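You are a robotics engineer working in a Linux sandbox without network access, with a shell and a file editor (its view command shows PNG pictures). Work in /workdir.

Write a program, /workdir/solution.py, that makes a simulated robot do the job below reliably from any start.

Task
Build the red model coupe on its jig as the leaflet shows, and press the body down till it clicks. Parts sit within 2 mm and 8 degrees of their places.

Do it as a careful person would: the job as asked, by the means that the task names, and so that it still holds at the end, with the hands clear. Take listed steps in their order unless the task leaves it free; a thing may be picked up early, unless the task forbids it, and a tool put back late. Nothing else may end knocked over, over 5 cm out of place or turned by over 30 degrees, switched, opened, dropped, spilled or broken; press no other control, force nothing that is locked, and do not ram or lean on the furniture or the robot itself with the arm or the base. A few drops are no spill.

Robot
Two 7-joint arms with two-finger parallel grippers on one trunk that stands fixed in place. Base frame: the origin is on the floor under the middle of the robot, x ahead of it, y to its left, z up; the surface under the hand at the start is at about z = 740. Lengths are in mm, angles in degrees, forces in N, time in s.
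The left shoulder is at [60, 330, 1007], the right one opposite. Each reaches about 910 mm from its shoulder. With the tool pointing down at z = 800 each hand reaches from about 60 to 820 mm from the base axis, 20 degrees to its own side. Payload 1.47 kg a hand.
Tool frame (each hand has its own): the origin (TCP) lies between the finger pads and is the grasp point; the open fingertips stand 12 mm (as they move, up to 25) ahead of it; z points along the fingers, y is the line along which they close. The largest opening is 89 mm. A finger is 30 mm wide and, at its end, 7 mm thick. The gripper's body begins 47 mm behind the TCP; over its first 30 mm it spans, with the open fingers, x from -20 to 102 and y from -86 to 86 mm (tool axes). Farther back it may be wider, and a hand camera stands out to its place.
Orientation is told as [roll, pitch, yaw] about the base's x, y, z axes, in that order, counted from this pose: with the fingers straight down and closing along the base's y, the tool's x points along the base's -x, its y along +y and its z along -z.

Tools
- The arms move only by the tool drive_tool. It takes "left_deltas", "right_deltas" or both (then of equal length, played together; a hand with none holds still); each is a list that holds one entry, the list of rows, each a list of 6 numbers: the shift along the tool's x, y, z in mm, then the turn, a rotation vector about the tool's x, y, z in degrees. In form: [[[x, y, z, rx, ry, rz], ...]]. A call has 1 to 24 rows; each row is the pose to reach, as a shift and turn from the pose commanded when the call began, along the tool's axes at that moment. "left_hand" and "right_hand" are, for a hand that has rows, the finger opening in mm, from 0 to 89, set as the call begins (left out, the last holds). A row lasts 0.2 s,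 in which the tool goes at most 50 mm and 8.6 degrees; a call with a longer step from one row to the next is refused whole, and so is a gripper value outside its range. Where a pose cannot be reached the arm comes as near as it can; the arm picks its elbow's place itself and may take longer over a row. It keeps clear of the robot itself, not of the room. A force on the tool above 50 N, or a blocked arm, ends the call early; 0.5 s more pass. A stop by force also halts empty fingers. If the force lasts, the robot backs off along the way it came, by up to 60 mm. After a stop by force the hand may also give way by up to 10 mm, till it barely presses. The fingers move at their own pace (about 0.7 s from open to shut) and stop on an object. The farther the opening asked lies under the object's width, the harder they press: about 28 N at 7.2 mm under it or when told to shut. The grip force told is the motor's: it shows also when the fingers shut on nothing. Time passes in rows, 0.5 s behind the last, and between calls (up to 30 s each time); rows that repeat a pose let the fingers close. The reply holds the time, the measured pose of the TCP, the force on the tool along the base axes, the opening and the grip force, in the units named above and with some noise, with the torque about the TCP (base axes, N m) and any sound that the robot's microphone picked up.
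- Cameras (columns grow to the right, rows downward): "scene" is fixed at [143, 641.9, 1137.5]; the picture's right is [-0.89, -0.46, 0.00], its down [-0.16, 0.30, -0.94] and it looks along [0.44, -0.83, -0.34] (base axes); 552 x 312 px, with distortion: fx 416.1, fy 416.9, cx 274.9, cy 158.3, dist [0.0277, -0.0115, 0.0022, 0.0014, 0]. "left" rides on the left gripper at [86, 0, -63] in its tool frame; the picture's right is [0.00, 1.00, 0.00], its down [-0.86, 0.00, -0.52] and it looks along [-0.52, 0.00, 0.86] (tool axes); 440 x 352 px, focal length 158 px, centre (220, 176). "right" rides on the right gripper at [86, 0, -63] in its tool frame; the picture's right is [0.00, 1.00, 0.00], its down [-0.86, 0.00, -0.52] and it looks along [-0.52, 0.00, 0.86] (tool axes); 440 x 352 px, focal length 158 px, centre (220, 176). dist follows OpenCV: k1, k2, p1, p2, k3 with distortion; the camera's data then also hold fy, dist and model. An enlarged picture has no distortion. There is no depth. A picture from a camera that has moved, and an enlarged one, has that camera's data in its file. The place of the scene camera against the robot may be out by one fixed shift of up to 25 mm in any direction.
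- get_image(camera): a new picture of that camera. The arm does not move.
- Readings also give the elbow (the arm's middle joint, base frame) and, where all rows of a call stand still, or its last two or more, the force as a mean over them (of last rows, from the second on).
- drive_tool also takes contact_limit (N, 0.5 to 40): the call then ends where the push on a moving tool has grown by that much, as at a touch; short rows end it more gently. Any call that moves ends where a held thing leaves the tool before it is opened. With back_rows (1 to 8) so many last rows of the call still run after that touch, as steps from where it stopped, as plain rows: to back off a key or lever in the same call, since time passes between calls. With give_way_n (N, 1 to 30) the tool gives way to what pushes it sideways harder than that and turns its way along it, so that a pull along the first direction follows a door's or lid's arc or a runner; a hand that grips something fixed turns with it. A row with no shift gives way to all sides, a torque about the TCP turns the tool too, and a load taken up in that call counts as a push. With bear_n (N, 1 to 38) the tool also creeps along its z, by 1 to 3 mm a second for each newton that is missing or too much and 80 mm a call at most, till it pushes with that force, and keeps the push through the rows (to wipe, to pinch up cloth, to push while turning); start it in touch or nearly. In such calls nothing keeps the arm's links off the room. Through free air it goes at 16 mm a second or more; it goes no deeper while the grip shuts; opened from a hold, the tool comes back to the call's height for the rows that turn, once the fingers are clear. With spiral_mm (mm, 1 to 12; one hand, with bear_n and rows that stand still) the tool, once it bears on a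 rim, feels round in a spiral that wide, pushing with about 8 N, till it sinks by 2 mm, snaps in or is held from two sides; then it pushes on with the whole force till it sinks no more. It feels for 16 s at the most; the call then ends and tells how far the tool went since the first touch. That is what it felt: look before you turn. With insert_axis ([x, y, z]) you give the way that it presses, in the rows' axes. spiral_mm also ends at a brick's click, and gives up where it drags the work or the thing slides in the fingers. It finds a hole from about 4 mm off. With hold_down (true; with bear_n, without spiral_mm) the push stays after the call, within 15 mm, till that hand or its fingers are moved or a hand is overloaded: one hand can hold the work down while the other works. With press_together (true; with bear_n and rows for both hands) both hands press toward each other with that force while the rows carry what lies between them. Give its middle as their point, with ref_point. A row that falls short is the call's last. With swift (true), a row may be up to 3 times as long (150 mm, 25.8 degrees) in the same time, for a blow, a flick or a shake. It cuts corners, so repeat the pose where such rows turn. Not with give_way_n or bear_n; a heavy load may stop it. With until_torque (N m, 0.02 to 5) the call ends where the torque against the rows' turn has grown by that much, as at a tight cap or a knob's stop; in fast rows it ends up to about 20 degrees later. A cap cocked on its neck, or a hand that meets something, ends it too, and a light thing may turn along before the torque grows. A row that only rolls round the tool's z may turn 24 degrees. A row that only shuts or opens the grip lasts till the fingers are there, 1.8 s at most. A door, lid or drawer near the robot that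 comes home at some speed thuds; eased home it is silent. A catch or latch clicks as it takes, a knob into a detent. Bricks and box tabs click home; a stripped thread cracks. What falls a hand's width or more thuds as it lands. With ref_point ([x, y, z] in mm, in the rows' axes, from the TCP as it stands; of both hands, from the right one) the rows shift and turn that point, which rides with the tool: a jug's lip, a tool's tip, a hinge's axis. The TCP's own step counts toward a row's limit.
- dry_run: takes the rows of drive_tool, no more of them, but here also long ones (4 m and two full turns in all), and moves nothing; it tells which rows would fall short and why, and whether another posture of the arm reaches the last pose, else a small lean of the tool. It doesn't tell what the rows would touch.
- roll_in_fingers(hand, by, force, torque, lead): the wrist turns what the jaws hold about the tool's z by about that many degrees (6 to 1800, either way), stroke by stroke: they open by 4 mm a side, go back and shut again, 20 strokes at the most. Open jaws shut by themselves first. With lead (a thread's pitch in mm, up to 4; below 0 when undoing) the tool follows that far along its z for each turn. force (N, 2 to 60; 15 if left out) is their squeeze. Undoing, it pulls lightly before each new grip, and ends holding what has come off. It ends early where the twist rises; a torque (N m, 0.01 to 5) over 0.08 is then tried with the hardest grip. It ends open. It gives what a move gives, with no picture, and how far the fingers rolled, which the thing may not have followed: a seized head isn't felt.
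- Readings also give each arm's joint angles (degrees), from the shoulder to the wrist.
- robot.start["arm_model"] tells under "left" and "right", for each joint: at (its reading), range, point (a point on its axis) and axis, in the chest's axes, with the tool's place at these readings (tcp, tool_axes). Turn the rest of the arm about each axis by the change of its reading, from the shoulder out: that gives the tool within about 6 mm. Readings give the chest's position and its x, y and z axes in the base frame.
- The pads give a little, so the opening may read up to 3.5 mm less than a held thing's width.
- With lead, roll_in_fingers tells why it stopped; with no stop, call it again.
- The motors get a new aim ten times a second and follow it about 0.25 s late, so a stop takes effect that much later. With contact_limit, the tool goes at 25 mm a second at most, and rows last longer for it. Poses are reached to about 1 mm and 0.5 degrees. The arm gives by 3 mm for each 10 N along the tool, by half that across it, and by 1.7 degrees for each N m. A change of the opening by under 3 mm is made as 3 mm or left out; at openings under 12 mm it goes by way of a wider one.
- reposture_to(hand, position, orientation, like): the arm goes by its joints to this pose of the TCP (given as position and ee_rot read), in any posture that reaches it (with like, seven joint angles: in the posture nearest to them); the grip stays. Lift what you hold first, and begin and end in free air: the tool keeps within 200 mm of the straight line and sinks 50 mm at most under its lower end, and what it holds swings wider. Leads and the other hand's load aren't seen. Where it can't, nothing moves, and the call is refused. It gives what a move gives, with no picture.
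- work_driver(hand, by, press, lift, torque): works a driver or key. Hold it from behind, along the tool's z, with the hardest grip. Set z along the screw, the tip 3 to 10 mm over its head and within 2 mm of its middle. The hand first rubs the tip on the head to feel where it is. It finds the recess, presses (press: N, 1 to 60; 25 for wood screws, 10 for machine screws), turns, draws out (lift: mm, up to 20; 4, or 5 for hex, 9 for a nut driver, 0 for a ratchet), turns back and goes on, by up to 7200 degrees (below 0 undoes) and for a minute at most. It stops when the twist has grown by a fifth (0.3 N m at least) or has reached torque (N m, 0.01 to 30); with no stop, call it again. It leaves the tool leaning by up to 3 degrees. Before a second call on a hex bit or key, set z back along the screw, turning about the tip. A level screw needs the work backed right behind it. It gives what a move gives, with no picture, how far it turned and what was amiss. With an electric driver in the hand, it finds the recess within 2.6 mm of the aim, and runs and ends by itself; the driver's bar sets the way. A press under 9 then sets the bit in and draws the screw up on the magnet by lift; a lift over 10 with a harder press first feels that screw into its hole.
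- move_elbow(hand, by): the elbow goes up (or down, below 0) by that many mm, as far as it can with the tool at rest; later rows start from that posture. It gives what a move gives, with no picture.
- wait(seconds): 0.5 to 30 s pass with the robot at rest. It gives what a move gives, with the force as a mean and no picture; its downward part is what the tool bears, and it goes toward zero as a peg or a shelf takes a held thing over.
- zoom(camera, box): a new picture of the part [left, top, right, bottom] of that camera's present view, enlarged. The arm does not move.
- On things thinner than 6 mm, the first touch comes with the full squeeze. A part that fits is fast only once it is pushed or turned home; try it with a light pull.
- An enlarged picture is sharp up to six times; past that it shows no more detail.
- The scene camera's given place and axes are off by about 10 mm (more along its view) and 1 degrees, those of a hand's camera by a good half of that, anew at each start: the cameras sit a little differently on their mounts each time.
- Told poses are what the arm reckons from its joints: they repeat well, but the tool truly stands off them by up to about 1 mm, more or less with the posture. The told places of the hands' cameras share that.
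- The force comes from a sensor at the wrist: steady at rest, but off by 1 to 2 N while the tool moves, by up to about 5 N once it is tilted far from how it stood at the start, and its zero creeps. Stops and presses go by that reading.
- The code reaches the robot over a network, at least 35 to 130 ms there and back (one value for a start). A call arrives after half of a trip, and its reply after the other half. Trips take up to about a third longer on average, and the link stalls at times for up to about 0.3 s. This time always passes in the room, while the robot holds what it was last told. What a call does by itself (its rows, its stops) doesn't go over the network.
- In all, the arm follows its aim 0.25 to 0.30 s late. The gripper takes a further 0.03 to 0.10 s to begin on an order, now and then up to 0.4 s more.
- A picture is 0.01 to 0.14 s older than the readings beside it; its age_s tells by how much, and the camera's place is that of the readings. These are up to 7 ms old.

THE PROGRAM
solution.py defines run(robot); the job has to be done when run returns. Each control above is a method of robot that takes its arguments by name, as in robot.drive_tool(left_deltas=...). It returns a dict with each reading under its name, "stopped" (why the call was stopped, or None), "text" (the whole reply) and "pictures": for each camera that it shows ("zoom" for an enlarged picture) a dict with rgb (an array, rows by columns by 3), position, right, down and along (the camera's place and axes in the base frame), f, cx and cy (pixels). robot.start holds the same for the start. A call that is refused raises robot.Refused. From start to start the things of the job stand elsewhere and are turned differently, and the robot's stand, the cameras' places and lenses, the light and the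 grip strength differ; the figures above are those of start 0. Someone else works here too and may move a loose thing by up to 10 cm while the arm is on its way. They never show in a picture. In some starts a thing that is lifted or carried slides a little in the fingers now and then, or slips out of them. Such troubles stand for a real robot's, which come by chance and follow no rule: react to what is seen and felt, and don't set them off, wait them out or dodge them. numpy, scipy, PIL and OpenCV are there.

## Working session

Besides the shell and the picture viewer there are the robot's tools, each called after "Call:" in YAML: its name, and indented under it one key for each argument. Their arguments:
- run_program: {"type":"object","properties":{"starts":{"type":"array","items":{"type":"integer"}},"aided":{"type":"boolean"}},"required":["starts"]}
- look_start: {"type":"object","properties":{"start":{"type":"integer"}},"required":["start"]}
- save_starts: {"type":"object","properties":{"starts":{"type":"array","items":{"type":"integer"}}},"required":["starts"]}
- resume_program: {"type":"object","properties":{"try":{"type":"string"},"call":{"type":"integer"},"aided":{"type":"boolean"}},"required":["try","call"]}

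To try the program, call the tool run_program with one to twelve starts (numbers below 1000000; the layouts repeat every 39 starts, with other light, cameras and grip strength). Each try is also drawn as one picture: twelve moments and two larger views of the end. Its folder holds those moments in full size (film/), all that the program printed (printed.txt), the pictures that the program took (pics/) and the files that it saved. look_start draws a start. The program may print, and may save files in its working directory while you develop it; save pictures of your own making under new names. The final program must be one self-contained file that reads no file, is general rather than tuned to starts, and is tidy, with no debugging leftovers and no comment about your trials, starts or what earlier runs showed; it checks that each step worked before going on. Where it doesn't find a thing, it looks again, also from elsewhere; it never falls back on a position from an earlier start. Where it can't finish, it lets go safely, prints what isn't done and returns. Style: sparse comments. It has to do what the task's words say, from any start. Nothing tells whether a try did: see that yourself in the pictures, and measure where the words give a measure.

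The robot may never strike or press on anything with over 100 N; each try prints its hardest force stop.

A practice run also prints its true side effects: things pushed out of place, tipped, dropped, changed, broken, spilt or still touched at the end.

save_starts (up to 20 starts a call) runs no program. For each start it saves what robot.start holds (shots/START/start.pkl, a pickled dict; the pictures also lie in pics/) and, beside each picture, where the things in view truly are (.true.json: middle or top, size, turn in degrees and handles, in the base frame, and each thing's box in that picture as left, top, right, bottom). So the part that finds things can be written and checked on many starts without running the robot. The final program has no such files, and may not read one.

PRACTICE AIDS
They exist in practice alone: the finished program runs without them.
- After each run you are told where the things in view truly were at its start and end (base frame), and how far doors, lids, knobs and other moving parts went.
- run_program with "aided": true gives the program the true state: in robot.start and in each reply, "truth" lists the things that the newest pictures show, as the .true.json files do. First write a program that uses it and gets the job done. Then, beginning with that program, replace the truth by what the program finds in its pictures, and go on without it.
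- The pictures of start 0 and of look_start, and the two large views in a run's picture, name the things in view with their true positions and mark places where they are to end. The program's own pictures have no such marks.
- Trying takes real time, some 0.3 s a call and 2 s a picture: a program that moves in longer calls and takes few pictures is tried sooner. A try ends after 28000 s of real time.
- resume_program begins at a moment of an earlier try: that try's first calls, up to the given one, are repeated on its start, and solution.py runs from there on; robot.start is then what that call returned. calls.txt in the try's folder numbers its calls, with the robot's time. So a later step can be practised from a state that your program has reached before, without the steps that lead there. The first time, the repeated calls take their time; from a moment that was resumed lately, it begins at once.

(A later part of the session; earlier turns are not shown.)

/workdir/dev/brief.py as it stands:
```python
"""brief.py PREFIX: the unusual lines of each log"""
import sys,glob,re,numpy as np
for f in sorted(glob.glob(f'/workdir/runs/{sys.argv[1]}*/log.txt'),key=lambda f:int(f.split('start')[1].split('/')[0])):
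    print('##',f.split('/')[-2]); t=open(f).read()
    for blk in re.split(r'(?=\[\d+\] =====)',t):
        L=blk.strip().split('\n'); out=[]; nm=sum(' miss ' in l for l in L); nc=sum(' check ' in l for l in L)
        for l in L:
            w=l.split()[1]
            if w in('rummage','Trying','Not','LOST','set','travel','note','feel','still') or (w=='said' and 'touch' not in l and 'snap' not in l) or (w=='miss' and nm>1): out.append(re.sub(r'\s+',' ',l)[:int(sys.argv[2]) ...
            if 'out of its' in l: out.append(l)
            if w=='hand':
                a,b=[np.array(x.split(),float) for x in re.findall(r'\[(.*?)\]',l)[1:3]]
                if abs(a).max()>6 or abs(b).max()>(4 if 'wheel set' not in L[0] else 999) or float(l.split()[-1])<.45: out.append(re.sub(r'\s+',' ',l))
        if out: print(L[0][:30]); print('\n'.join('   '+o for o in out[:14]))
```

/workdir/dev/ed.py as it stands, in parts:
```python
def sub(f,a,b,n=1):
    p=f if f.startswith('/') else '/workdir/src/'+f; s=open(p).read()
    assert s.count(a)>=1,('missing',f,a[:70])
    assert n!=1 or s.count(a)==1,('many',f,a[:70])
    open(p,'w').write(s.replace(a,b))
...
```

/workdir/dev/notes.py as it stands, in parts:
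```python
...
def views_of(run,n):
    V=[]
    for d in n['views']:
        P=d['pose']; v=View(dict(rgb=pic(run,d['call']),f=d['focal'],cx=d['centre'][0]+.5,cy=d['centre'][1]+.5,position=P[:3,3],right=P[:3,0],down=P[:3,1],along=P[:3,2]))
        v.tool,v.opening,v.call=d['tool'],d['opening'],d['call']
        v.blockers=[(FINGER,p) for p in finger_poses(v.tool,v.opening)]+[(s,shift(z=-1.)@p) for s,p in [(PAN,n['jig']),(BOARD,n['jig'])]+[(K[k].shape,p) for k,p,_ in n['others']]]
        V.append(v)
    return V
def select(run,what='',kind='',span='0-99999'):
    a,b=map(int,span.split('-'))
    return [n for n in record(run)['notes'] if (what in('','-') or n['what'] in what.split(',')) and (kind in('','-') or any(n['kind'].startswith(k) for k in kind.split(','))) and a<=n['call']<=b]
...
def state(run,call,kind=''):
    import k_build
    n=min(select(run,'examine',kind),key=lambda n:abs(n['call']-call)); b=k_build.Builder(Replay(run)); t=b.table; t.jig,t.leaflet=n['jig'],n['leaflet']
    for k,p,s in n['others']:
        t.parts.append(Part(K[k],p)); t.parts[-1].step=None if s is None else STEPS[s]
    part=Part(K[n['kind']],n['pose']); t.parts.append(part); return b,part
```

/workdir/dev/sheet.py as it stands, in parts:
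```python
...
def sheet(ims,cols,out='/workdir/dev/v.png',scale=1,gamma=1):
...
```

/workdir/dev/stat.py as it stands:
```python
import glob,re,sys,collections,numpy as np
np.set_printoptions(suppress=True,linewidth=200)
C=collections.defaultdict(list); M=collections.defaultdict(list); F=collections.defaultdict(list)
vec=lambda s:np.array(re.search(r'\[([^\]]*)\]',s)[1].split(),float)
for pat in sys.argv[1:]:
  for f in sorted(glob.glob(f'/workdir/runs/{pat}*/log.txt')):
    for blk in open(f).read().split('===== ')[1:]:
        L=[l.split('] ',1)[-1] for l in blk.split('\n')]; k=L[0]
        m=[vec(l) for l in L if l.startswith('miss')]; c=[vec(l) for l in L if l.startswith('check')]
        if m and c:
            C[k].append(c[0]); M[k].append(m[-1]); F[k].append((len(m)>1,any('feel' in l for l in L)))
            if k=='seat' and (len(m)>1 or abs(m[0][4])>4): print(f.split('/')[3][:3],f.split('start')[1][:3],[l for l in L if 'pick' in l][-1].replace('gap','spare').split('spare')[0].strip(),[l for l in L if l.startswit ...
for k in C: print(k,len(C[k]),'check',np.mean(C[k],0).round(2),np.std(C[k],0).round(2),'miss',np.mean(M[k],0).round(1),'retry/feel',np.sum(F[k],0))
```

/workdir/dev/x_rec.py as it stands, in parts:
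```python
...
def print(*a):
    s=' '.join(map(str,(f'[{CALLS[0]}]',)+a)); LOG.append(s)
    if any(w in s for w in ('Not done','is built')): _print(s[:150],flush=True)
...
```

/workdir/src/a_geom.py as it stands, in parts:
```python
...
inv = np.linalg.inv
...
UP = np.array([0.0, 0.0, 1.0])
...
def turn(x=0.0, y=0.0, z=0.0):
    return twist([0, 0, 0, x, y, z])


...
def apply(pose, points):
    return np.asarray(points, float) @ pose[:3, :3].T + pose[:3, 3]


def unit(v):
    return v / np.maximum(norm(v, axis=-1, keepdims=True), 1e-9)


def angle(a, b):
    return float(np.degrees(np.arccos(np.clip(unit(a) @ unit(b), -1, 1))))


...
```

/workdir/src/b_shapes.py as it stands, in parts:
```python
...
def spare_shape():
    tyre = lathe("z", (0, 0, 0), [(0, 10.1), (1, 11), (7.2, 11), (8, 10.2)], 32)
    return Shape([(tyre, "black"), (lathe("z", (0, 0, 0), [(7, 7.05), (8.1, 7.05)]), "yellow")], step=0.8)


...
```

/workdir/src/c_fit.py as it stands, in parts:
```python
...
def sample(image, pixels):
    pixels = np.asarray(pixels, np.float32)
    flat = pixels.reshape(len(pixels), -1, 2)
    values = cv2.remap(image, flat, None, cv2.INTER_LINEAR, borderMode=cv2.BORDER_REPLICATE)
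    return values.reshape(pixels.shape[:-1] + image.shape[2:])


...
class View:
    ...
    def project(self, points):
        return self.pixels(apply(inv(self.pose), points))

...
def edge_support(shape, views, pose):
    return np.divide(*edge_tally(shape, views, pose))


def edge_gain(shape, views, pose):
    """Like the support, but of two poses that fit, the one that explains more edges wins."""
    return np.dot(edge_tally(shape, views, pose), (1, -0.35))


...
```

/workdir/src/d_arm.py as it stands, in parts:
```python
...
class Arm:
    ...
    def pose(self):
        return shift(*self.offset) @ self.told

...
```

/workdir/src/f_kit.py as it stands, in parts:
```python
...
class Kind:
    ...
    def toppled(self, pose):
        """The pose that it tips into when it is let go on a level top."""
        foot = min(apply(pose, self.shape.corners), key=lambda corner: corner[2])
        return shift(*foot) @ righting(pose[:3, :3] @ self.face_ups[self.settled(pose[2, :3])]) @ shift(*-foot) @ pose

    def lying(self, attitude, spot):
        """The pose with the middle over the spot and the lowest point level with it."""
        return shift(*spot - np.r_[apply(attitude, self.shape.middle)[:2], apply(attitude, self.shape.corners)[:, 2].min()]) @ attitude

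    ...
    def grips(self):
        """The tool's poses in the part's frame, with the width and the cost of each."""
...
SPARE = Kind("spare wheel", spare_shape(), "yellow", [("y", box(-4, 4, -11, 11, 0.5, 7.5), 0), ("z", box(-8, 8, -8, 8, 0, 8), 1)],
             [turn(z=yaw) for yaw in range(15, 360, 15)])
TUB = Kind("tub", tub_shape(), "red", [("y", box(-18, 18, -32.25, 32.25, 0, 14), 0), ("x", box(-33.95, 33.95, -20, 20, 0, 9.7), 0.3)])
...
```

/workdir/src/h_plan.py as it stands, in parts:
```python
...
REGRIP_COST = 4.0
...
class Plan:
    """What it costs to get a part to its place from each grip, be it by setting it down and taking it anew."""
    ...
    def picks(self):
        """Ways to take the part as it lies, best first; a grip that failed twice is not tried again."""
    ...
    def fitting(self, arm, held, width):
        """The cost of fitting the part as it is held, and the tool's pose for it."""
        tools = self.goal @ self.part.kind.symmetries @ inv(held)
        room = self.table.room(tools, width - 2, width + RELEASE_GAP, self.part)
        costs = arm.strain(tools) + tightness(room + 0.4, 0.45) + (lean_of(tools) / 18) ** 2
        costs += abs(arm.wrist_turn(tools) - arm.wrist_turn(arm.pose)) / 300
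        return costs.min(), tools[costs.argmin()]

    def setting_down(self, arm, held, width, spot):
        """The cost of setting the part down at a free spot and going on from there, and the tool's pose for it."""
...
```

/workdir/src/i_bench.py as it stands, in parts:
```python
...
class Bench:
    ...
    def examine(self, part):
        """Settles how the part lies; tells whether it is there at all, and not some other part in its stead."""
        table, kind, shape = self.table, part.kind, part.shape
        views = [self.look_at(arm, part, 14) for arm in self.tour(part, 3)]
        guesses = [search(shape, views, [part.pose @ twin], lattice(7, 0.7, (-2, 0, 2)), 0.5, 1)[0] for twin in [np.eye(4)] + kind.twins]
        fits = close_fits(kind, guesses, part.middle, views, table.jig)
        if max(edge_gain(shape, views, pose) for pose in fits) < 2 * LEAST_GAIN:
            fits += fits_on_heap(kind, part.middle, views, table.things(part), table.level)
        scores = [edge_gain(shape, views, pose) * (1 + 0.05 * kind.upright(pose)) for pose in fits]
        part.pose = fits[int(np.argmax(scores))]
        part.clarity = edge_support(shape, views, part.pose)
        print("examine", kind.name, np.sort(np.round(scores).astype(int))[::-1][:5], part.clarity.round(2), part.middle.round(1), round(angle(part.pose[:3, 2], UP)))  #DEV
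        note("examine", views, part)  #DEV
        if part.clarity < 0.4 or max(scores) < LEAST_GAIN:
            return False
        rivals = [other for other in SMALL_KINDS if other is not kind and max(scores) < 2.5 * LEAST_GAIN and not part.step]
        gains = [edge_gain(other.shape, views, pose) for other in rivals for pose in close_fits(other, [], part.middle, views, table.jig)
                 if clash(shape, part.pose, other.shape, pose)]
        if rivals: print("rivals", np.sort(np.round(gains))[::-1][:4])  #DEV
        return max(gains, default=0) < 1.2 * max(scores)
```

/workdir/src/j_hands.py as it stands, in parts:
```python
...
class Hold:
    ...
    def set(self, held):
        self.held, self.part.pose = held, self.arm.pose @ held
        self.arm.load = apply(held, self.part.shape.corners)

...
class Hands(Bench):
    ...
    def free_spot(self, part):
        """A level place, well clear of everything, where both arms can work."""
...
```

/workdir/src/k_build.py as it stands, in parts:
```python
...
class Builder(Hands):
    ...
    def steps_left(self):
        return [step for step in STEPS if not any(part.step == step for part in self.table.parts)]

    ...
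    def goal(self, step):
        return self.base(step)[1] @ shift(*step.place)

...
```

```bash
cd /workdir/dev; ./lg 032_start34 297 345 200; cat > t42.py <<'E'
from notes import *
run='032_start35'
done=set()
for n in select(run,'examine'):
    if n['kind'] in done: continue
    done.add(n['kind'])
    b,part=state(run,n['call'],n['kind']); t=b.table; step=b.steps_left()[0]; k=part.kind
    spot=b.free_spot(part)
    for i,st in enumerate(k.stances):
        part.pose=k.lying(turn(z=30)@st,spot); chain=[]
        import io,contextlib
        with contextlib.redirect_stdout(io.StringIO()):
          for r in range(5):
            plan=Plan(t,b.arms,part,b.goal(step)); p=next(plan.picks(),None)
            if not p: chain.append('NONE'); break
            c,T=plan.fitting(p.arm,p.held,p.width); d,T2=plan.setting_down(p.arm,p.held,p.width,spot)
            if p.square and not (c>REGRIP_COST+1 and c>=d): chain.append(f'fit {c:.1f}'); break
            P=T2@p.held; part.pose=k.toppled(P); part.pose=k.lying(part.pose,spot)
            chain.append(f"{'sq' if p.square else 'pinch'} w{p.width:.0f} down{d:.0f} ->{angle(part.pose[:3,2],UP):.0f}")
        print(k.name,k.ups[i].round(1),plan.stance_costs[i].round(),chain)
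E
timeout 570 python3 -u t42.py
```

```text
[297] straight right [28. 15. 0. 99. 0. 67. 28.] [-4. 1. 33. 99. -8. 68. 31.] [ 0.1 -0.2 0.1 -0. 0. 0. ] None
[333] survey body692,5 tub683,-314 dash484,-188 spar400,-8 seat480,-68 seat745,-252 engi502,145 wing611,-232 sile638,331 plen465,68 plen769,143
[335] straight left [ -3. 15. 0. 104. 0. 71. 57.] [ 2. -5. -2. 104. -14. 73. 62.] [-0.1 -0.1 0.7 0.1 0. -0. ] None
wheel set [0. 0. 1.] 0.0 ['fit 0.3']
wheel set [ 0.  1. -0.] 40.0 ['pinch w26 down13 ->163', 'fit 0.3']
engine [0. 0. 1.] 1.0 ['fit 0.6']
engine [ 1.   0.  -0.1] 11.0 ['sq w41 down5 ->0', 'fit 0.6']
engine [-1. -0. -0.] 10.0 ['sq w41 down6 ->0', 'fit 0.6']
engine [-0.  0. -1.] 13.0 ['sq w38 down10 ->0', 'fit 0.6']
plenum [0. 0. 1.] 1.0 ['fit 0.2']
plenum [1. 0. 0.] 10.0 ['fit 4.2']
plenum [-0.  1. -0.] 9.0 ['sq w30 down7 ->0', 'fit 0.2']
plenum [-0.  0. -1.] 17.0 ['sq w30 down13 ->90', 'sq w30 down7 ->0', 'fit 0.2']
silencer [0. 0. 1.] 1.0 ['fit 0.9']
silencer [ 1. -0. -0.] 9.0 ['sq w42 down6 ->0', 'fit 0.9']
silencer [-0.  1. -0.] 12.0 ['sq w13 down7 ->0', 'fit 0.9']
silencer [-1.  0.  0.] 7.0 ['sq w42 down6 ->0', 'fit 0.9']
silencer [ 0. -1. -0.] 12.0 ['sq w13 down6 ->0', 'fit 0.3']
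silencer [ 0.  0. -1.] 15.0 ['sq w42 down13 ->90', 'sq w42 down7 ->0', 'fit 0.3']
spare wheel [0. 0. 1.] 1.0 ['fit 0.9']
spare wheel [1.  0.1 0. ] 10.0 ['sq w22 down8 ->0', 'fit 0.3']
spare wheel [ 0. -0. -1.] 21.0 ['sq w22 down17 ->90', 'sq w22 down8 ->0', 'fit 0.9']
tub [0. 0. 1.] 0.0 ['fit 0.9']
tub [1. 0. 0.] 9.0 ['sq w64 down5 ->0', 'fit 0.3']
tub [-0.  1. -0.] 12.0 ['sq w68 down7 ->0', 'fit 0.3']
tub [-1.  0.  0.] 10.0 ['fit 3.7']
tub [-0. -1.  0.] 12.0 ['sq w68 down5 ->0', 'fit 0.3']
tub [-0.1 -0.  -1. ] 17.0 ['sq w64 down12 ->90', 'sq w64 down5 ->0', 'fit 0.3']
seat [0. 0. 1.] 1.0 ['fit 0.9']
seat [ 1.  -0.   0.2] 10.0 ['sq w19 down7 ->0', 'fit 0.9']
seat [-0.  1. -0.] 20.0 ['sq w6 down15 ->79', 'sq w19 down7 ->0', 'fit 0.9']
seat [-0.7 -0.  -0.7] 15.0 ['sq w18 down10 ->0', 'fit 0.9']
seat [ 0. -1. -0.] 20.0 ['sq w6 down15 ->79', 'sq w19 down7 ->0', 'fit 0.9']
dashboard [0. 0. 1.] 1.0 ['fit 0.6']
dashboard [ 1.   0.1 -0. ] 10.0 ['sq w58 down8 ->0', 'fit 0.6']
dashboard [0. 1. 0.] 15.0 ['sq w12 down8 ->0', 'fit 0.6']
dashboard [-1.  0. -0.] 10.0 ['sq w58 down7 ->0', 'fit 0.6']
dashboard [ 0. -1.  0.] 10.0 ['fit 3.3']
dashboard [-0.4  0.  -0.9] 17.0 ['sq w58 down15 ->90', 'sq w58 down7 ->0', 'fit 0.6']
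body [0. 0. 1.] 0.0 ['fit 0.9']
body [1. 0. 0.] 16.0 ['sq w80 down5 ->0', 'fit 0.9']
body [-0.   1.   0.1] 40.0 ['pinch w43 down15 ->0', 'fit 0.9']
body [ 0.  0. -1.] 23.0 ['sq w80 down19 ->90', 'sq w80 down5 ->0', 'fit 0.9']
body [-0.  -1.   0.1] 40.0 ['pinch w44 down15 ->0', 'fit 0.3']
wing [0. 0. 1.] 1.0 ['fit 0.9']
wing [ 1. -0.  0.] 9.0 ['sq w68 down6 ->0', 'fit 0.3']
wing [ 0.  1. -0.] 15.0 ['sq w15 down5 ->0', 'fit 0.9']
wing [-1. -0. -0.] 7.0 ['sq w68 down6 ->0', 'fit 0.9']
wing [-0. -1. -0.] 13.0 ['fit 2.8']
wing [-0. -0. -1.] 15.0 ['sq w68 down12 ->90', 'fit 3.7']
```

```bash
cd /workdir/dev && RAW=1 S=300 C=5 N=10 python3 crop.py 032_start36 examine,pre,hand spare 380-430
```

```text
9
```

View /workdir/dev/v.png

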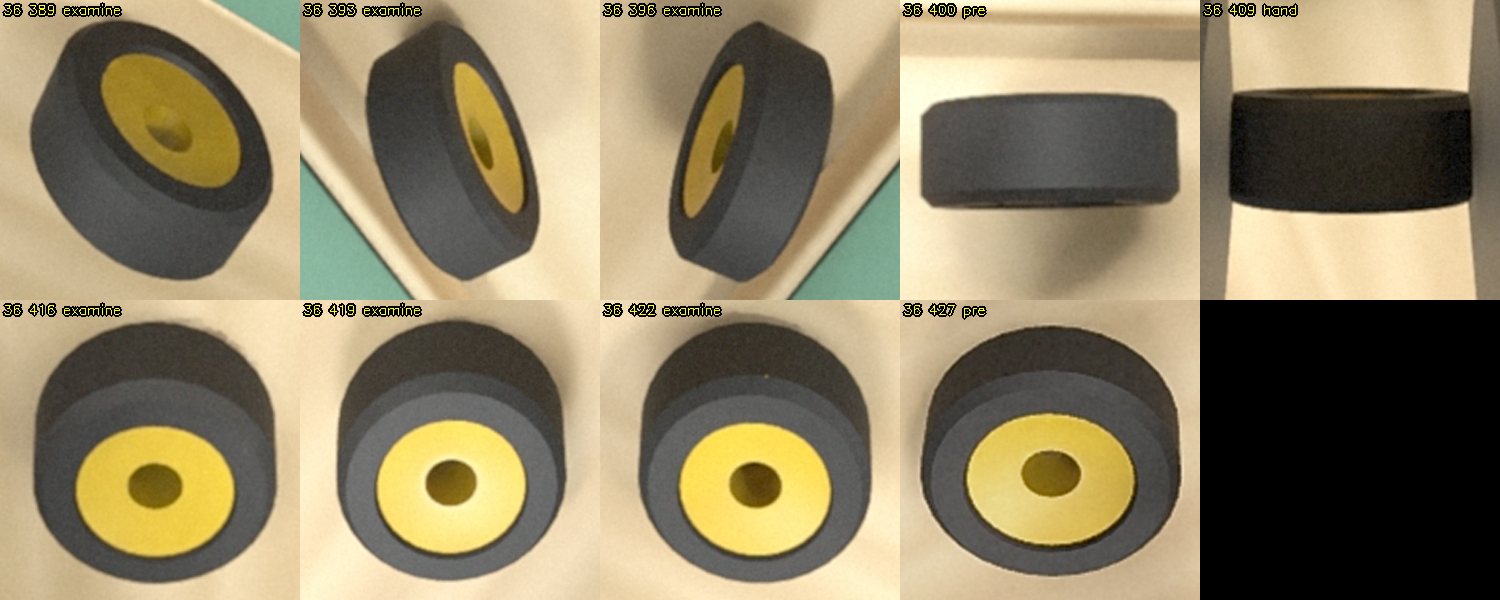

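```bash
cd /workdir/dev && RAW=1 S=300 C=5 N=10 NV=2 python3 crop.py 032_start35,032_start33,032_start32,032_start29,031_start30 examine spare; python3 - <<'E'
from notes import *
for n in select('032_start36','examine,pre,hand','spare','380-430'):
    print(n['what'],[(v.call,unit(apply(inv(n['pose']),v.eye)).round(2)) for v in views_of('032_start36',n)])
E
```

```text
10
examine [(389, array([ 0.76,  0.34, -0.55])), (393, array([ 0.77, -0.53,  0.36])), (396, array([0.74, 0.59, 0.34]))]
pre [(400, array([1.  , 0.01, 0.09]))]
hand [(409, array([ 1.  ,  0.  , -0.07]))]
examine [(416, array([-0.66, -0.01,  0.75])), (419, array([0.5 , 0.34, 0.8 ])), (422, array([ 0.29, -0.55,  0.78]))]
pre [(427, array([-0.34, -0.51,  0.79]))]
```

View /workdir/dev/v.png

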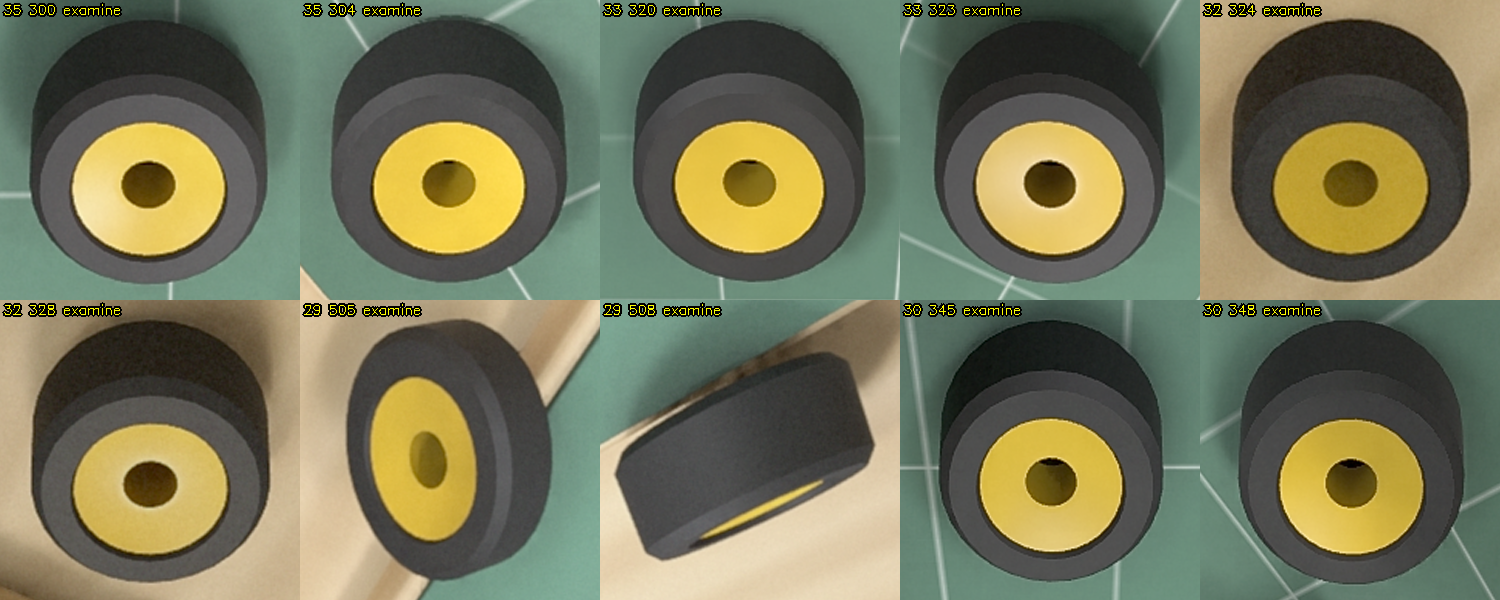

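```bash
cd /workdir/dev && cat > t43.py <<'E'
from notes import *
ims=[]
def rect(v,pose,z):
    A,B=np.meshgrid(np.arange(-12,12,.06),np.arange(-12,12,.06))
    P=np.dstack([A,B,0*A+z])
    im=np.ascontiguousarray((255*(sample(v.rgb,v.project(apply(pose,P)))/255)**.55).astype('u1'))
    for r in (2.45,7.05,10.15):
        for a in range(0,360,10): cv2.circle(im,(int(200+r/.06*np.cos(np.radians(a))),int(200+r/.06*np.sin(np.radians(a)))),1,(0,0,255),-1)
    e=unit(apply(inv(pose),v.eye)); cv2.line(im,(200,200),(int(200+e[0]*30),int(200+e[1]*30)),(255,0,0),1)
    cv2.putText(im,f'{v.call} {e.round(2)}',(3,14),0,.5,(255,0,0),1)
    return im
for run,span in (('032_start36','380-425'),('032_start29','500-530')):
    for n in select(run,'examine','spare',span):
        print(run,n['call'],angle(n['pose'][:3,2],UP))
        for v in views_of(run,n):
            e=apply(inv(n['pose']),v.eye); ims.append(rect(v,n['pose'],8*(e[2]>0)))
sheet(ims[:9],3)
E
python3 t43.py
```

```text
032_start36 396 90.02443117771263
032_start36 422 0.544814865766639
032_start29 510 48.16518049647333
```

View /workdir/dev/v.png

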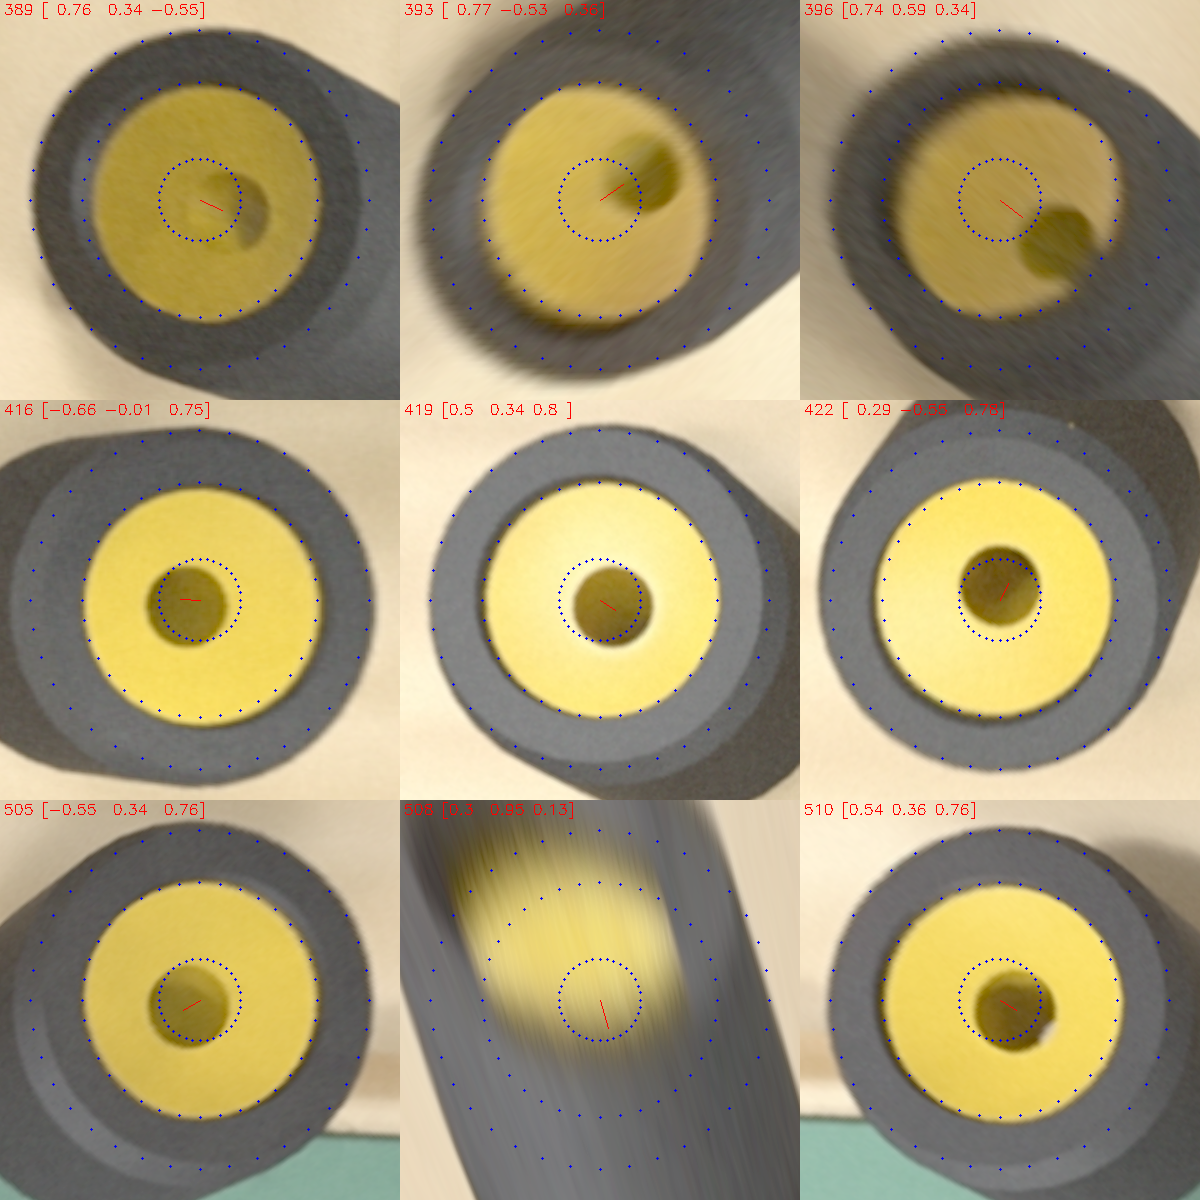

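```bash
cd /workdir/dev && cat > e.py <<'E'
from ed import *
sub('b_shapes.py','[(7, 7.05), (8.1, 7.05)]','[(-0.05, 7.05), (8.1, 7.05)]')
sub('f_kit.py','''for yaw in range(15, 360, 15)])''','''for yaw in range(15, 360, 15)], twins=[turn(x=180)])''')
sub('i_bench.py','''        part.clarity = edge_support(shape, views, part.pose)
''','''        if kind is SPARE:  # its faces look alike; if it has tipped off the board, its top faces outward
            part.pose = max(part.pose, part.pose @ kind.twins[0], key=lambda pose: pose[:3, 2] @ (part.middle - table.jig[:3, 3] + 500 * UP))
        part.clarity = edge_support(shape, views, part.pose)
''')
E
python3 e.py; python3 - <<'E'
from notes import *
print(SPARE.ups, len(SPARE.grips[0]), (SPARE.shape.points[:,2]<0).sum(), (SPARE.shape.points[:,2]>8.05).sum())
for run in ('032_start36','032_start29','032_start35'):
  for n in select(run,'examine','spare'):
    V=views_of(run,n); P=n['pose']; print(run,edge_gain(SPARE.shape,V,P).round(),edge_gain(SPARE.shape,V,P@SPARE.twins[0]).round(),P[:3,2].round(2))
E
cd ..; python3 dev/build.py dev/x_rec.py
```

```text
[[ 0.      0.      1.    ]
 [ 0.9952 -0.098   0.    ]
 [ 0.     -0.     -1.    ]] 6420 0 48
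032_start36 138.0 119.0 [-1.   -0.03 -0.  ]
032_start36 151.0 87.0 [ 0.01 -0.01  1.  ]
032_start29 152.0 100.0 [-0.74  0.02  0.67]
032_start35 203.0 122.0 [-0.01  0.02  1.  ]
```

Call:
run_program:
  starts: [37,38,75,64,65,68]

```text
start 37: the program ran to its end; ended at 1380 s after 729 calls; force stops 0; side effects: none; picture: runs/033_start37/film.png
truly, at the start (base frame, mm): wheel set middle [488.0, 101.0, 763.0], turned -1.0 degrees; wheel set middle [591.0, 44.0, 763.0], turned 148.0 degrees; engine block middle [620.0, 171.0, 754.0], turned -152.0 degrees; intake plenum middle [729.0, 189.0, 744.0], turned 92.0 degrees; intake plenum middle [759.0, 74.0, 754.0], turned 145.0 degrees; rear silencer middle [777.0, 186.0, 746.0], turned -176.0 degrees; spare wheel middle [459.0, -159.0, 744.0], turned 10.0 degrees; cockpit tub middle [740.0, -416.0, 760.0], turned -6.0 degrees; tan bucket seat middle [513.0, -59.0, 766.0], turned -66.0 degrees; tan bucket seat middle [668.0, -325.0, 766.0], turned -31.0 degrees; cockpit dashboard middle [540.0, -350.0, 757.0], turned 7.0 degrees; rear wing middle [642.0, -412.0, 756.0], turned 71.0 degrees; coupe body middle [692.0, -145.0, 770.0], turned -90.0 degrees; black floor pan middle [580.0, -145.0, 769.0], turned -90.0 degrees; coupe project board middle [620.0, -145.0, 753.0], turned -90.0 degrees
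truly, at the end (base frame, mm): wheel set middle [580.0, -200.0, 772.0], turned -90.0 degrees; wheel set middle [580.0, -93.0, 772.0], turned 90.0 degrees; engine block middle [580.0, -90.0, 778.0], turned -91.0 degrees; intake plenum middle [570.0, -90.0, 787.0], turned 88.0 degrees; intake plenum middle [589.0, -90.0, 787.0], turned 89.0 degrees; rear silencer middle [580.0, -62.0, 774.0], turned -90.0 degrees; spare wheel middle [580.0, -219.0, 772.0], turned 84.0 degrees; cockpit tub middle [580.0, -147.0, 778.0], turned -90.0 degrees; tan bucket seat middle [595.0, -135.0, 786.0], turned -90.0 degrees; tan bucket seat middle [563.0, -135.0, 786.0], turned -90.0 degrees; cockpit dashboard middle [580.0, -169.0, 785.0], turned -90.0 degrees; rear wing middle [580.0, -63.0, 804.0], turned -90.0 degrees; coupe body middle [580.0, -145.0, 786.0], turned -90.0 degrees; black floor pan middle [580.0, -145.0, 769.0], turned -90.0 degrees
[727] The coupe is built and its body has clicked home.

start 38: the program ran to its end; ended at 1633 s after 864 calls; force stops 0; side effects: none; picture: runs/033_start38/film.png
truly, at the start (base frame, mm): wheel set middle [545.0, 146.0, 759.0], turned -130.0 degrees; wheel set middle [556.0, 22.0, 763.0], turned 165.0 degrees; engine block middle [802.0, 143.0, 760.0], turned 98.0 degrees; intake plenum middle [610.0, -36.0, 754.0], turned 50.0 degrees; intake plenum middle [768.0, 15.0, 754.0], turned -90.0 degrees; rear silencer middle [708.0, 187.0, 746.0], turned 165.0 degrees; spare wheel middle [577.0, -144.0, 754.0], turned -28.0 degrees; cockpit tub middle [701.0, -426.0, 760.0], turned 106.0 degrees; tan bucket seat middle [838.0, -373.0, 752.0], turned -177.0 degrees; tan bucket seat middle [533.0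, -106.0, 766.0], turned 175.0 degrees; cockpit dashboard middle [548.0, -353.0, 757.0], turned -8.0 degrees; rear wing middle [509.0, -167.0, 749.0], turned -114.0 degrees; coupe body middle [742.0, -145.0, 770.0], turned -90.0 degrees; black floor pan middle [630.0, -145.0, 769.0], turned -90.0 degrees; coupe project board middle [670.0, -145.0, 753.0], turned -90.0 degrees
truly, at the end (base frame, mm): wheel set middle [630.0, -93.0, 772.0], turned -91.0 degrees; wheel set middle [630.0, -200.0, 772.0], turned 89.0 degrees; engine block middle [630.0, -90.0, 778.0], turned -90.0 degrees; intake plenum middle [640.0, -91.0, 787.0], turned 90.0 degrees; intake plenum middle [620.0, -91.0, 787.0], turned -90.0 degrees; rear silencer middle [630.0, -62.0, 774.0], turned -90.0 degrees; spare wheel middle [630.0, -219.0, 772.0], turned 52.0 degrees; cockpit tub middle [630.0, -147.0, 778.0], turned -90.0 degrees; tan bucket seat middle [646.0, -136.0, 786.0], turned -91.0 degrees; tan bucket seat middle [614.0, -135.0, 786.0], turned -90.0 degrees; cockpit dashboard middle [630.0, -169.0, 785.0], turned -91.0 degrees; rear wing middle [630.0, -64.0, 804.0], turned -89.0 degrees; coupe body middle [630.0, -146.0, 786.0], turned -90.0 degrees
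[862] The coupe is built and its body has clicked home.

start 75: the program ran to its end; ended at 1471 s after 776 calls; force stops 0; side effects: none; picture: runs/033_start75/film.png
truly, at the start (base frame, mm): wheel set middle [613.0, 276.0, 753.0], turned -91.0 degrees; wheel set middle [682.0, 209.0, 763.0], turned 100.0 degrees; engine block middle [551.0, -44.0, 760.0], turned -55.0 degrees; intake plenum middle [505.0, 70.0, 744.0], turned 62.0 degrees; intake plenum middle [736.0, 124.0, 754.0], turned 171.0 degrees; rear silencer middle [539.0, -111.0, 756.0], turned -40.0 degrees; spare wheel middle [518.0, 8.0, 750.0], turned -87.0 degrees; cockpit tub middle [828.0, -324.0, 757.0], turned -63.0 degrees; tan bucket seat middle [554.0, -177.0, 766.0], turned -66.0 degrees; tan bucket seat middle [666.0, -376.0, 756.0], turned 46.0 degrees; cockpit dashboard middle [629.0, -331.0, 757.0], turned -179.0 degrees; rear wing middle [662.0, -283.0, 756.0], turned 0.0 degrees; coupe body middle [742.0, -45.0, 770.0], turned -90.0 degrees; black floor pan middle [630.0, -45.0, 769.0], turned -90.0 degrees; coupe project board middle [670.0, -45.0, 753.0], turned -90.0 degrees
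truly, at the end (base frame, mm): wheel set middle [629.0, -100.0, 772.0], turned -90.0 degrees; wheel set middle [630.0, 7.0, 772.0], turned 90.0 degrees; engine block middle [630.0, 9.0, 778.0], turned -90.0 degrees; intake plenum middle [640.0, 9.0, 787.0], turned 90.0 degrees; intake plenum middle [620.0, 9.0, 787.0], turned -90.0 degrees; rear silencer middle [630.0, 38.0, 774.0], turned -90.0 degrees; spare wheel middle [630.0, -119.0, 772.0], turned 115.0 degrees; cockpit tub middle [630.0, -47.0, 778.0], turned -90.0 degrees; tan bucket seat middle [614.0, -37.0, 786.0], turned -90.0 degrees; tan bucket seat middle [646.0, -36.0, 786.0], turned -90.0 degrees; cockpit dashboard middle [630.0, -70.0, 785.0], turned -89.0 degrees; rear wing middle [629.0, 37.0, 804.0], turned -89.0 degrees; coupe body middle [630.0, -46.0, 786.0], turned -89.0 degrees
[774] The coupe is built and its body has clicked home.

start 64: the program ran to its end; ended at 1718 s after 856 calls; force stops 0; side effects: none; picture: runs/033_start64/film.png
truly, at the start (base frame, mm): wheel set middle [584.0, 289.0, 753.0], turned 142.0 degrees; wheel set middle [690.0, 236.0, 763.0], turned 133.0 degrees; engine block middle [772.0, 253.0, 760.0], turned 56.0 degrees; intake plenum middle [747.0, 335.0, 744.0], turned 18.0 degrees; intake plenum middle [855.0, 175.0, 754.0], turned 129.0 degrees; rear silencer middle [587.0, 186.0, 756.0], turned 168.0 degrees; spare wheel middle [602.0, -177.0, 754.0], turned 1.0 degrees; cockpit tub middle [758.0, -230.0, 760.0], turned -17.0 degrees; tan bucket seat middle [704.0, -163.0, 766.0], turned 5.0 degrees; tan bucket seat middle [567.0, -320.0, 752.0], turned 61.0 degrees; cockpit dashboard middle [650.0, -235.0, 757.0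], turned 0.0 degrees; rear wing middle [747.0, -327.0, 746.0], turned 110.0 degrees; coupe body middle [792.0, 5.0, 770.0], turned -90.0 degrees; black floor pan middle [680.0, 5.0, 769.0], turned -90.0 degrees; coupe project board middle [720.0, 5.0, 753.0], turned -90.0 degrees
truly, at the end (base frame, mm): wheel set middle [679.0, -50.0, 772.0], turned 90.0 degrees; wheel set middle [679.0, 57.0, 772.0], turned 90.0 degrees; engine block middle [679.0, 60.0, 778.0], turned -90.0 degrees; intake plenum middle [669.0, 59.0, 787.0], turned 90.0 degrees; intake plenum middle [690.0, 59.0, 787.0], turned -90.0 degrees; rear silencer middle [679.0, 88.0, 774.0], turned -90.0 degrees; spare wheel middle [680.0, -69.0, 772.0], turned -2.0 degrees; cockpit tub middle [679.0, 4.0, 778.0], turned -90.0 degrees; tan bucket seat middle [663.0, 15.0, 786.0], turned -90.0 degrees; tan bucket seat middle [695.0, 15.0, 786.0], turned -90.0 degrees; cockpit dashboard middle [679.0, -18.0, 785.0], turned -91.0 degrees; rear wing middle [679.0, 87.0, 804.0], turned -90.0 degrees; coupe body middle [680.0, 5.0, 786.0], turned -90.0 degrees
[854] The coupe is built and its body has clicked home.

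start 65: the program ran to its end; ended at 1894 s after 992 calls; force stops 0; side effects: none; picture: runs/033_start65/film.png
truly, at the start (base frame, mm): wheel set middle [542.0, 191.0, 759.0], turned -99.0 degrees; wheel set middle [598.0, 64.0, 763.0], turned -90.0 degrees; engine block middle [694.0, 239.0, 750.0], turned 63.0 degrees; intake plenum middle [589.0, -37.0, 754.0], turned 27.0 degrees; intake plenum middle [748.0, 48.0, 754.0], turned -54.0 degrees; rear silencer middle [525.0, -157.0, 754.0], turned 68.0 degrees; spare wheel middle [559.0, -103.0, 754.0], turned 174.0 degrees; cockpit tub middle [733.0, -326.0, 760.0], turned -117.0 degrees; tan bucket seat middle [682.0, -240.0, 766.0], turned -145.0 degrees; tan bucket seat middle [693.0, -409.0, 756.0], turned -109.0 degrees; cockpit dashboard middle [560.0, -297.0, 757.0], turned -35.0 degrees; rear wing middle [790.0, -427.0, 746.0], turned 6.0 degrees; coupe body middle [759.0, -106.0, 770.0], turned 81.0 degrees; folded blue t-shirt middle [604.0, 602.0, 771.0], turned -89.0 degrees; folded blue t-shirt middle [613.0, 607.0, 750.0], turned -91.0 degrees
truly, at the end (base frame, mm): wheel set middle [630.0, -150.0, 772.0], turned -90.0 degrees; wheel set middle [629.0, -43.0, 772.0], turned -90.0 degrees; engine block middle [629.0, -41.0, 778.0], turned -90.0 degrees; intake plenum middle [639.0, -41.0, 787.0], turned 90.0 degrees; intake plenum middle [619.0, -41.0, 787.0], turned -90.0 degrees; cockpit tub middle [630.0, -97.0, 778.0], turned -90.0 degrees; tan bucket seat middle [613.0, -85.0, 786.0], turned -90.0 degrees; tan bucket seat middle [645.0, -85.0, 786.0], turned -90.0 degrees; cockpit dashboard middle [629.0, -118.0, 785.0], turned -90.0 degrees; rear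 wing middle [629.0, -13.0, 804.0], turned -91.0 degrees; coupe body middle [630.0, -95.0, 786.0], turned -90.0 degrees
[990] The coupe is built and its body has clicked home.

start 68: the program ran to its end; ended at 1640 s after 794 calls; force stops 0; side effects: none; picture: runs/033_start68/film.png
truly, at the start (base frame, mm): wheel set middle [608.0, 201.0, 759.0], turned 18.0 degrees; wheel set middle [569.0, -64.0, 759.0], turned 150.0 degrees; engine block middle [561.0, 115.0, 755.0], turned 6.0 degrees; intake plenum middle [640.0, -48.0, 754.0], turned 110.0 degrees; intake plenum middle [875.0, -105.0, 745.0], turned -98.0 degrees; rear silencer middle [678.0, 236.0, 746.0], turned -89.0 degrees; spare wheel middle [575.0, -221.0, 751.0], turned 92.0 degrees; cockpit tub middle [786.0, -403.0, 758.0], turned -23.0 degrees; tan bucket seat middle [686.0, -211.0, 766.0], turned 0.0 degrees; tan bucket seat middle [583.0, -144.0, 766.0], turned 149.0 degrees; cockpit dashboard middle [669.0, -300.0, 757.0], turned 105.0 degrees; rear wing middle [560.0, -373.0, 746.0], turned -168.0 degrees; coupe body middle [792.0, -95.0, 770.0], turned -90.0 degrees; black floor pan middle [680.0, -95.0, 769.0], turned -90.0 degrees; coupe project board middle [720.0, -95.0, 753.0], turned -90.0 degrees
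truly, at the end (base frame, mm): wheel set middle [680.0, -150.0, 772.0], turned -90.0 degrees; wheel set middle [679.0, -43.0, 772.0], turned 90.0 degrees; engine block middle [679.0, -40.0, 778.0], turned -90.0 degrees; intake plenum middle [669.0, -41.0, 787.0], turned 90.0 degrees; rear silencer middle [679.0, -12.0, 774.0], turned -91.0 degrees; spare wheel middle [680.0, -168.0, 772.0], turned 85.0 degrees; cockpit tub middle [680.0, -97.0, 778.0], turned -90.0 degrees; tan bucket seat middle [663.0, -85.0, 786.0], turned -90.0 degrees; tan bucket seat middle [695.0, -85.0, 786.0], turned -90.0 degrees; cockpit dashboard middle [680.0, -119.0, 785.0], turned -90.0 degrees; rear wing middle [679.0, -13.0, 804.0], turned -90.0 degrees; coupe body middle [680.0, -95.0, 786.0], turned -90.0 degrees
[792] The coupe is built and its body has clicked home.
```

```bash
cd /workdir; python3 dev/brief.py 033 120 | grep -v rummage; python3 dev/stat.py 033 | cut -c1-170
```

```text
## 033_start37
[405] ===== seat
   [431] hand [ 0.1 -0.1 -0.5] [-0.1 4.1 -0.2] 0.63
[596] ===== wing
   [607] Trying again: the wing has moved.
## 033_start38
[160] ===== engine
   [180] set down 4.8 [435. 7. 739.] 15.0
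[187] ===== engine
   [202] Trying again: the engine has moved.
[351] ===== plenum
   [381] hand [-2.1 0.1 1.3] [ 0.1 -6.2 0. ] 0.79
   [381] miss 2.9 [ 0. -1.4 -1.9 -6.1 -0.1 0. ] [0.6 0.2 2.2]
   [406] miss 4.7 [ 1.3 1.8 2.9 0.4 -0. -0. ] [0.4 0.9 2.4]
   [416] miss 4.4 [-0.6 -2. -1.7 -1.3 0. 0.1] [ 0.5 0.1 -0.2]
[531] ===== seat
   [547] set down 14.4 [435. 7. 739.] 25.0
[553] ===== seat
   [571] set down 6.4 [435. 7. 739.] 25.0
[579] ===== seat
   [605] hand [ 1.6 -0. -2.9] [ 0.8 10.6 0.4] 0.6
   [605] miss 0.0 [ 1.4 1. 3.5 1. -10.4 -0.7] [-0.2 0.2 0.3]
   [612] hand [-1.1 0.1 2.1] [-0.5 -9.2 0.3] 0.61
   [617] miss 0.0 [ 1.1 -0.2 0.9 0.2 -1.4 0.5] [0. 0.4 2.8]
## 033_start64
[181] ===== plenum
   [197] set down 6.0 [455. 6. 739.] 45.0
[350] ===== tub
   [447] set down 5.4 [455. 6. 739.] 15.0
[494] ===== seat
   [514] set down 7.3 [455. 6. 739.] 25.0
[703] ===== body
   [721] Trying again: the body has moved.
[721] ===== body
   [737] set down 7.8 [410. 6. 739.] 37.0
## 033_start65
[35] ===== wheel set
   [99] note obstacle plenum
   [119] set down 7.1 [450. -4. 739.] 55.0
[204] ===== engine
   [222] said ['stopped in row 21 (left hand): the held thing left the tool; the commanded pose is now the measured one'] [
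   [222] Trying again: the left arm was stopped on its way.
   [222] LOST engine [-121. 16. 44.]
[225] ===== engine
[361] ===== plenum
   [374] Trying again: the plenum has moved.
[488] ===== plenum
   [509] hand [-3.5 -0. 2.2] [-0.2 -9.1 0.6] 0.79
   [515] hand [-7.9 0.6 6.1] [ 0.1 -9.1 -0. ] 0.79
   [516] set down 6.1 [450. -4. 739.] 10.0
   [520] hand [ 2.9 -0.2 -2. ] [-0.1 4.7 0.1] 0.79
[555] ===== silencer
   [581] hand [ 1.4 -0.9 -4.9] [ 0.4 70.1 0.1] 0.59
   [582] set down 12.8 [435. -4. 739.] 35.0
   [584] hand [2.2 0.2 2.7] [ 0.3 22.5 0.3] 0.72
   [584] set down 12.9 [435. -4. 739.] 0.0
[936] ===== wing
   [952] said ['stopped in row 2 (right hand): the held thing left the tool; the commanded pose is now the measured one'] [
   [955] Trying again: the fingers missed the wing.
[955] ===== wing
   [979] feel sank 6.7 [-0.2 -0.5] [-0.2 -1.2 5.1]
## 033_start68
[35] ===== wheel set
   [96] note obstacle plenum
   [109] set down 5.5 [455. -4. 739.] 27.0
   [113] set down 5.5 [455. -4. 739.] 27.0
[230] ===== plenum
   [237] note obstacle body
   [251] set down 4.8 [396. 176. 739.] 30.0
   [253] hand [-0.3 -0.5 0.5] [6.1 0.6 0.4] 0.53
   [253] set down 6.3 [396. 176. 739.] 32.0
[259] ===== plenum
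   [278] set down 13.9 [395. -79. 739.] 20.0
[287] ===== plenum
   [304] set down 7.8 [395. -79. 739.] 55.0
[400] ===== spare wheel
   [420] said ['right hand out of reach, approached as far as the arm can: row 13 (row 13: the arm is stretched; short by 1
   [420] travel fell short [ 2.9 34.6 -42.9 9.1 3.4 -15.2] [12.7, 67.2, 8.5, 29.6, 169.5, -74.1, -102.8] 567.0 91.0 0.0
   [423] said ['right hand out of reach, approached as far as the arm can: row 6 (row 6: the arm is stretched; short by 21.
   [423] travel fell short [ 1.2 63.7 -71.4 3.5 1.3 -5.3] [9.5, 70.1, 32.1, 22.8, 148.4, -87.0, -88.8] 567.0 91.0 0.0
   [426] said ['right hand out of reach, approached as far as the arm can: row 5 (row 5: the arm is stretched; short by 10.
   [426] travel fell short [ 19.1 72.9 -99. 1.8 0.1 -10.1] [8.2, 66.6, 34.7, 25.7, 147.8, -90.0, -77.5] 565.0 76.0 0.0
   [429] said ['right hand out of reach, approached as far as the arm can: row 5 (row 5: joint 6 at its end (1 is at the sh
   [429] travel fell short [ 20.4 80.6 -120.9 1.2 -0.1 -5.1] [7.3, 64.7, 38.1, 26.5, 145.6, -92.6, -71.7] 565.0 76.0 0.0
   [432] said ['right hand out of reach, approached as far as the arm can: row 5 (row 5: joint 6 at its end (1 is at the sh
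   [432] travel fell short [ 42.3 75.4 -137.4 1.2 -0.3 -11. ] [5.8, 62.9, 43.4, 28.8, 141.7, -93.9, -60.7] 564.0 61.0 0.0
   [435] said ['right hand out of reach, approached as far as the arm can: row 5 (row 5: joint 6 at its end (1 is at the sh
   [435] travel fell short [ 45.6 83.1 -158.2 0.8 -0.2 -6.7] [8.8, 60.0, 28.2, 26.9, 155.5, -95.0, -60.4] 564.0 61.0 0.0
   [436] said ['right hand out of reach, approached as far as the arm can: row 4 (row 4: joint 5, 6 at its end (1 is at the
   [437] said ['right hand out of reach, approached as far as the arm can: row 4 (row 4: joint 5, 6 at its end (1 is at the
## 033_start75
[307] ===== spare wheel
   [399] set down 7.6 [450. 2. 739.] 20.0
[443] ===== tub
   [458] set down 5.0 [420. 2. 739.] 30.0
[540] ===== seat
   [565] hand [ 0.1 -0.1 -0.3] [-0.4 4.3 -0.3] 0.66
033 37/ pick right cost 1.1 w14 lean 1 sight [0.1 0.1 0. ] 425 0.71 [ 0.3  0.7  0.5 -4.2] [0.3 0.7 0.5] [-0.7 -0.1  0.1]
033 38/ pick right cost 1.4 w14 lean 1 sight [0.1 0.1 1. ] 440 0.67 [  1.4   1.    3.5 -10.4] [ 1.1 -0.2  0.9] [-0.5  0.3 -0.3]
wheel set 12 check [ 0.02 -0.17 -0.03 -0.06  0.   -0.06] [0.26 0.29 0.21 0.13 0.   0.29] miss [ 0.  -0.1  0.1  0.1  0.  -0. ] retry/feel [0 0]
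engine 6 check [-0.05 -0.05 -0.05  0.07  0.1  -0.03] [0.1  0.16 0.05 0.15 0.1  0.32] miss [ 0.  -0.2  0.   0.1  0.1 -0. ] retry/feel [0 0]
plenum 12 check [-0.01 -0.35 -0.2  -0.15 -0.24 -0.03] [0.35 0.21 0.37 0.28 0.28 0.32] miss [-0.1 -0.4 -0.  -0.3  0.1 -0. ] retry/feel [1 0]
silencer 6 check [-0.03 -0.23  0.25  0.    0.3  -0.2 ] [0.18 0.09 0.26 0.06 0.44 0.24] miss [ 0.  -0.3  0.2 -0.1 -0.3 -0.2] retry/feel [0 0]
spare wheel 6 check [ 0.18 -0.1  -0.08 -0.83  0.    0.  ] [0.46 0.24 0.23 0.46 0.56 0.  ] miss [ 0.  -0.3  0.4 -0.  -0.4  0. ] retry/feel [0 0]
tub 6 check [-0.13 -0.05  0.12  0.07 -0.15 -0.03] [0.14 0.16 0.09 0.11 0.13 0.17] miss [-0.  -0.2  0.1 -0.  -0.1 -0.1] retry/feel [0 0]
seat 12 check [-0.55  0.02 -0.11 -0.09 -0.12  0.12] [0.12 0.19 0.13 0.13 0.16 0.58] miss [ 0.2  0.1  0.3 -0.1 -2.1  0.3] retry/feel [1 0]
dashboard 6 check [-0.22  0.    0.15 -0.08 -0.62 -0.28] [0.52 0.14 0.27 0.13 0.71 0.43] miss [ 0.1 -0.1  0.2  0.   0.  -0. ] retry/feel [0 0]
body 6 check [-0.17 -0.07  0.98 -0.02 -0.17  0.22] [0.34 0.2  0.2  0.11 0.11 0.26] miss [ 0.  -0.1  1.  -0.1 -0.1  0.1] retry/feel [0 0]
wing 6 check [-0.05 -0.07  0.17  0.05  0.12 -0.07] [0.24 0.19 0.09 0.1  0.2  0.24] miss [ 0.1 -0.1  0.3 -0.1 -0.1 -0.2] retry/feel [0 1]
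```

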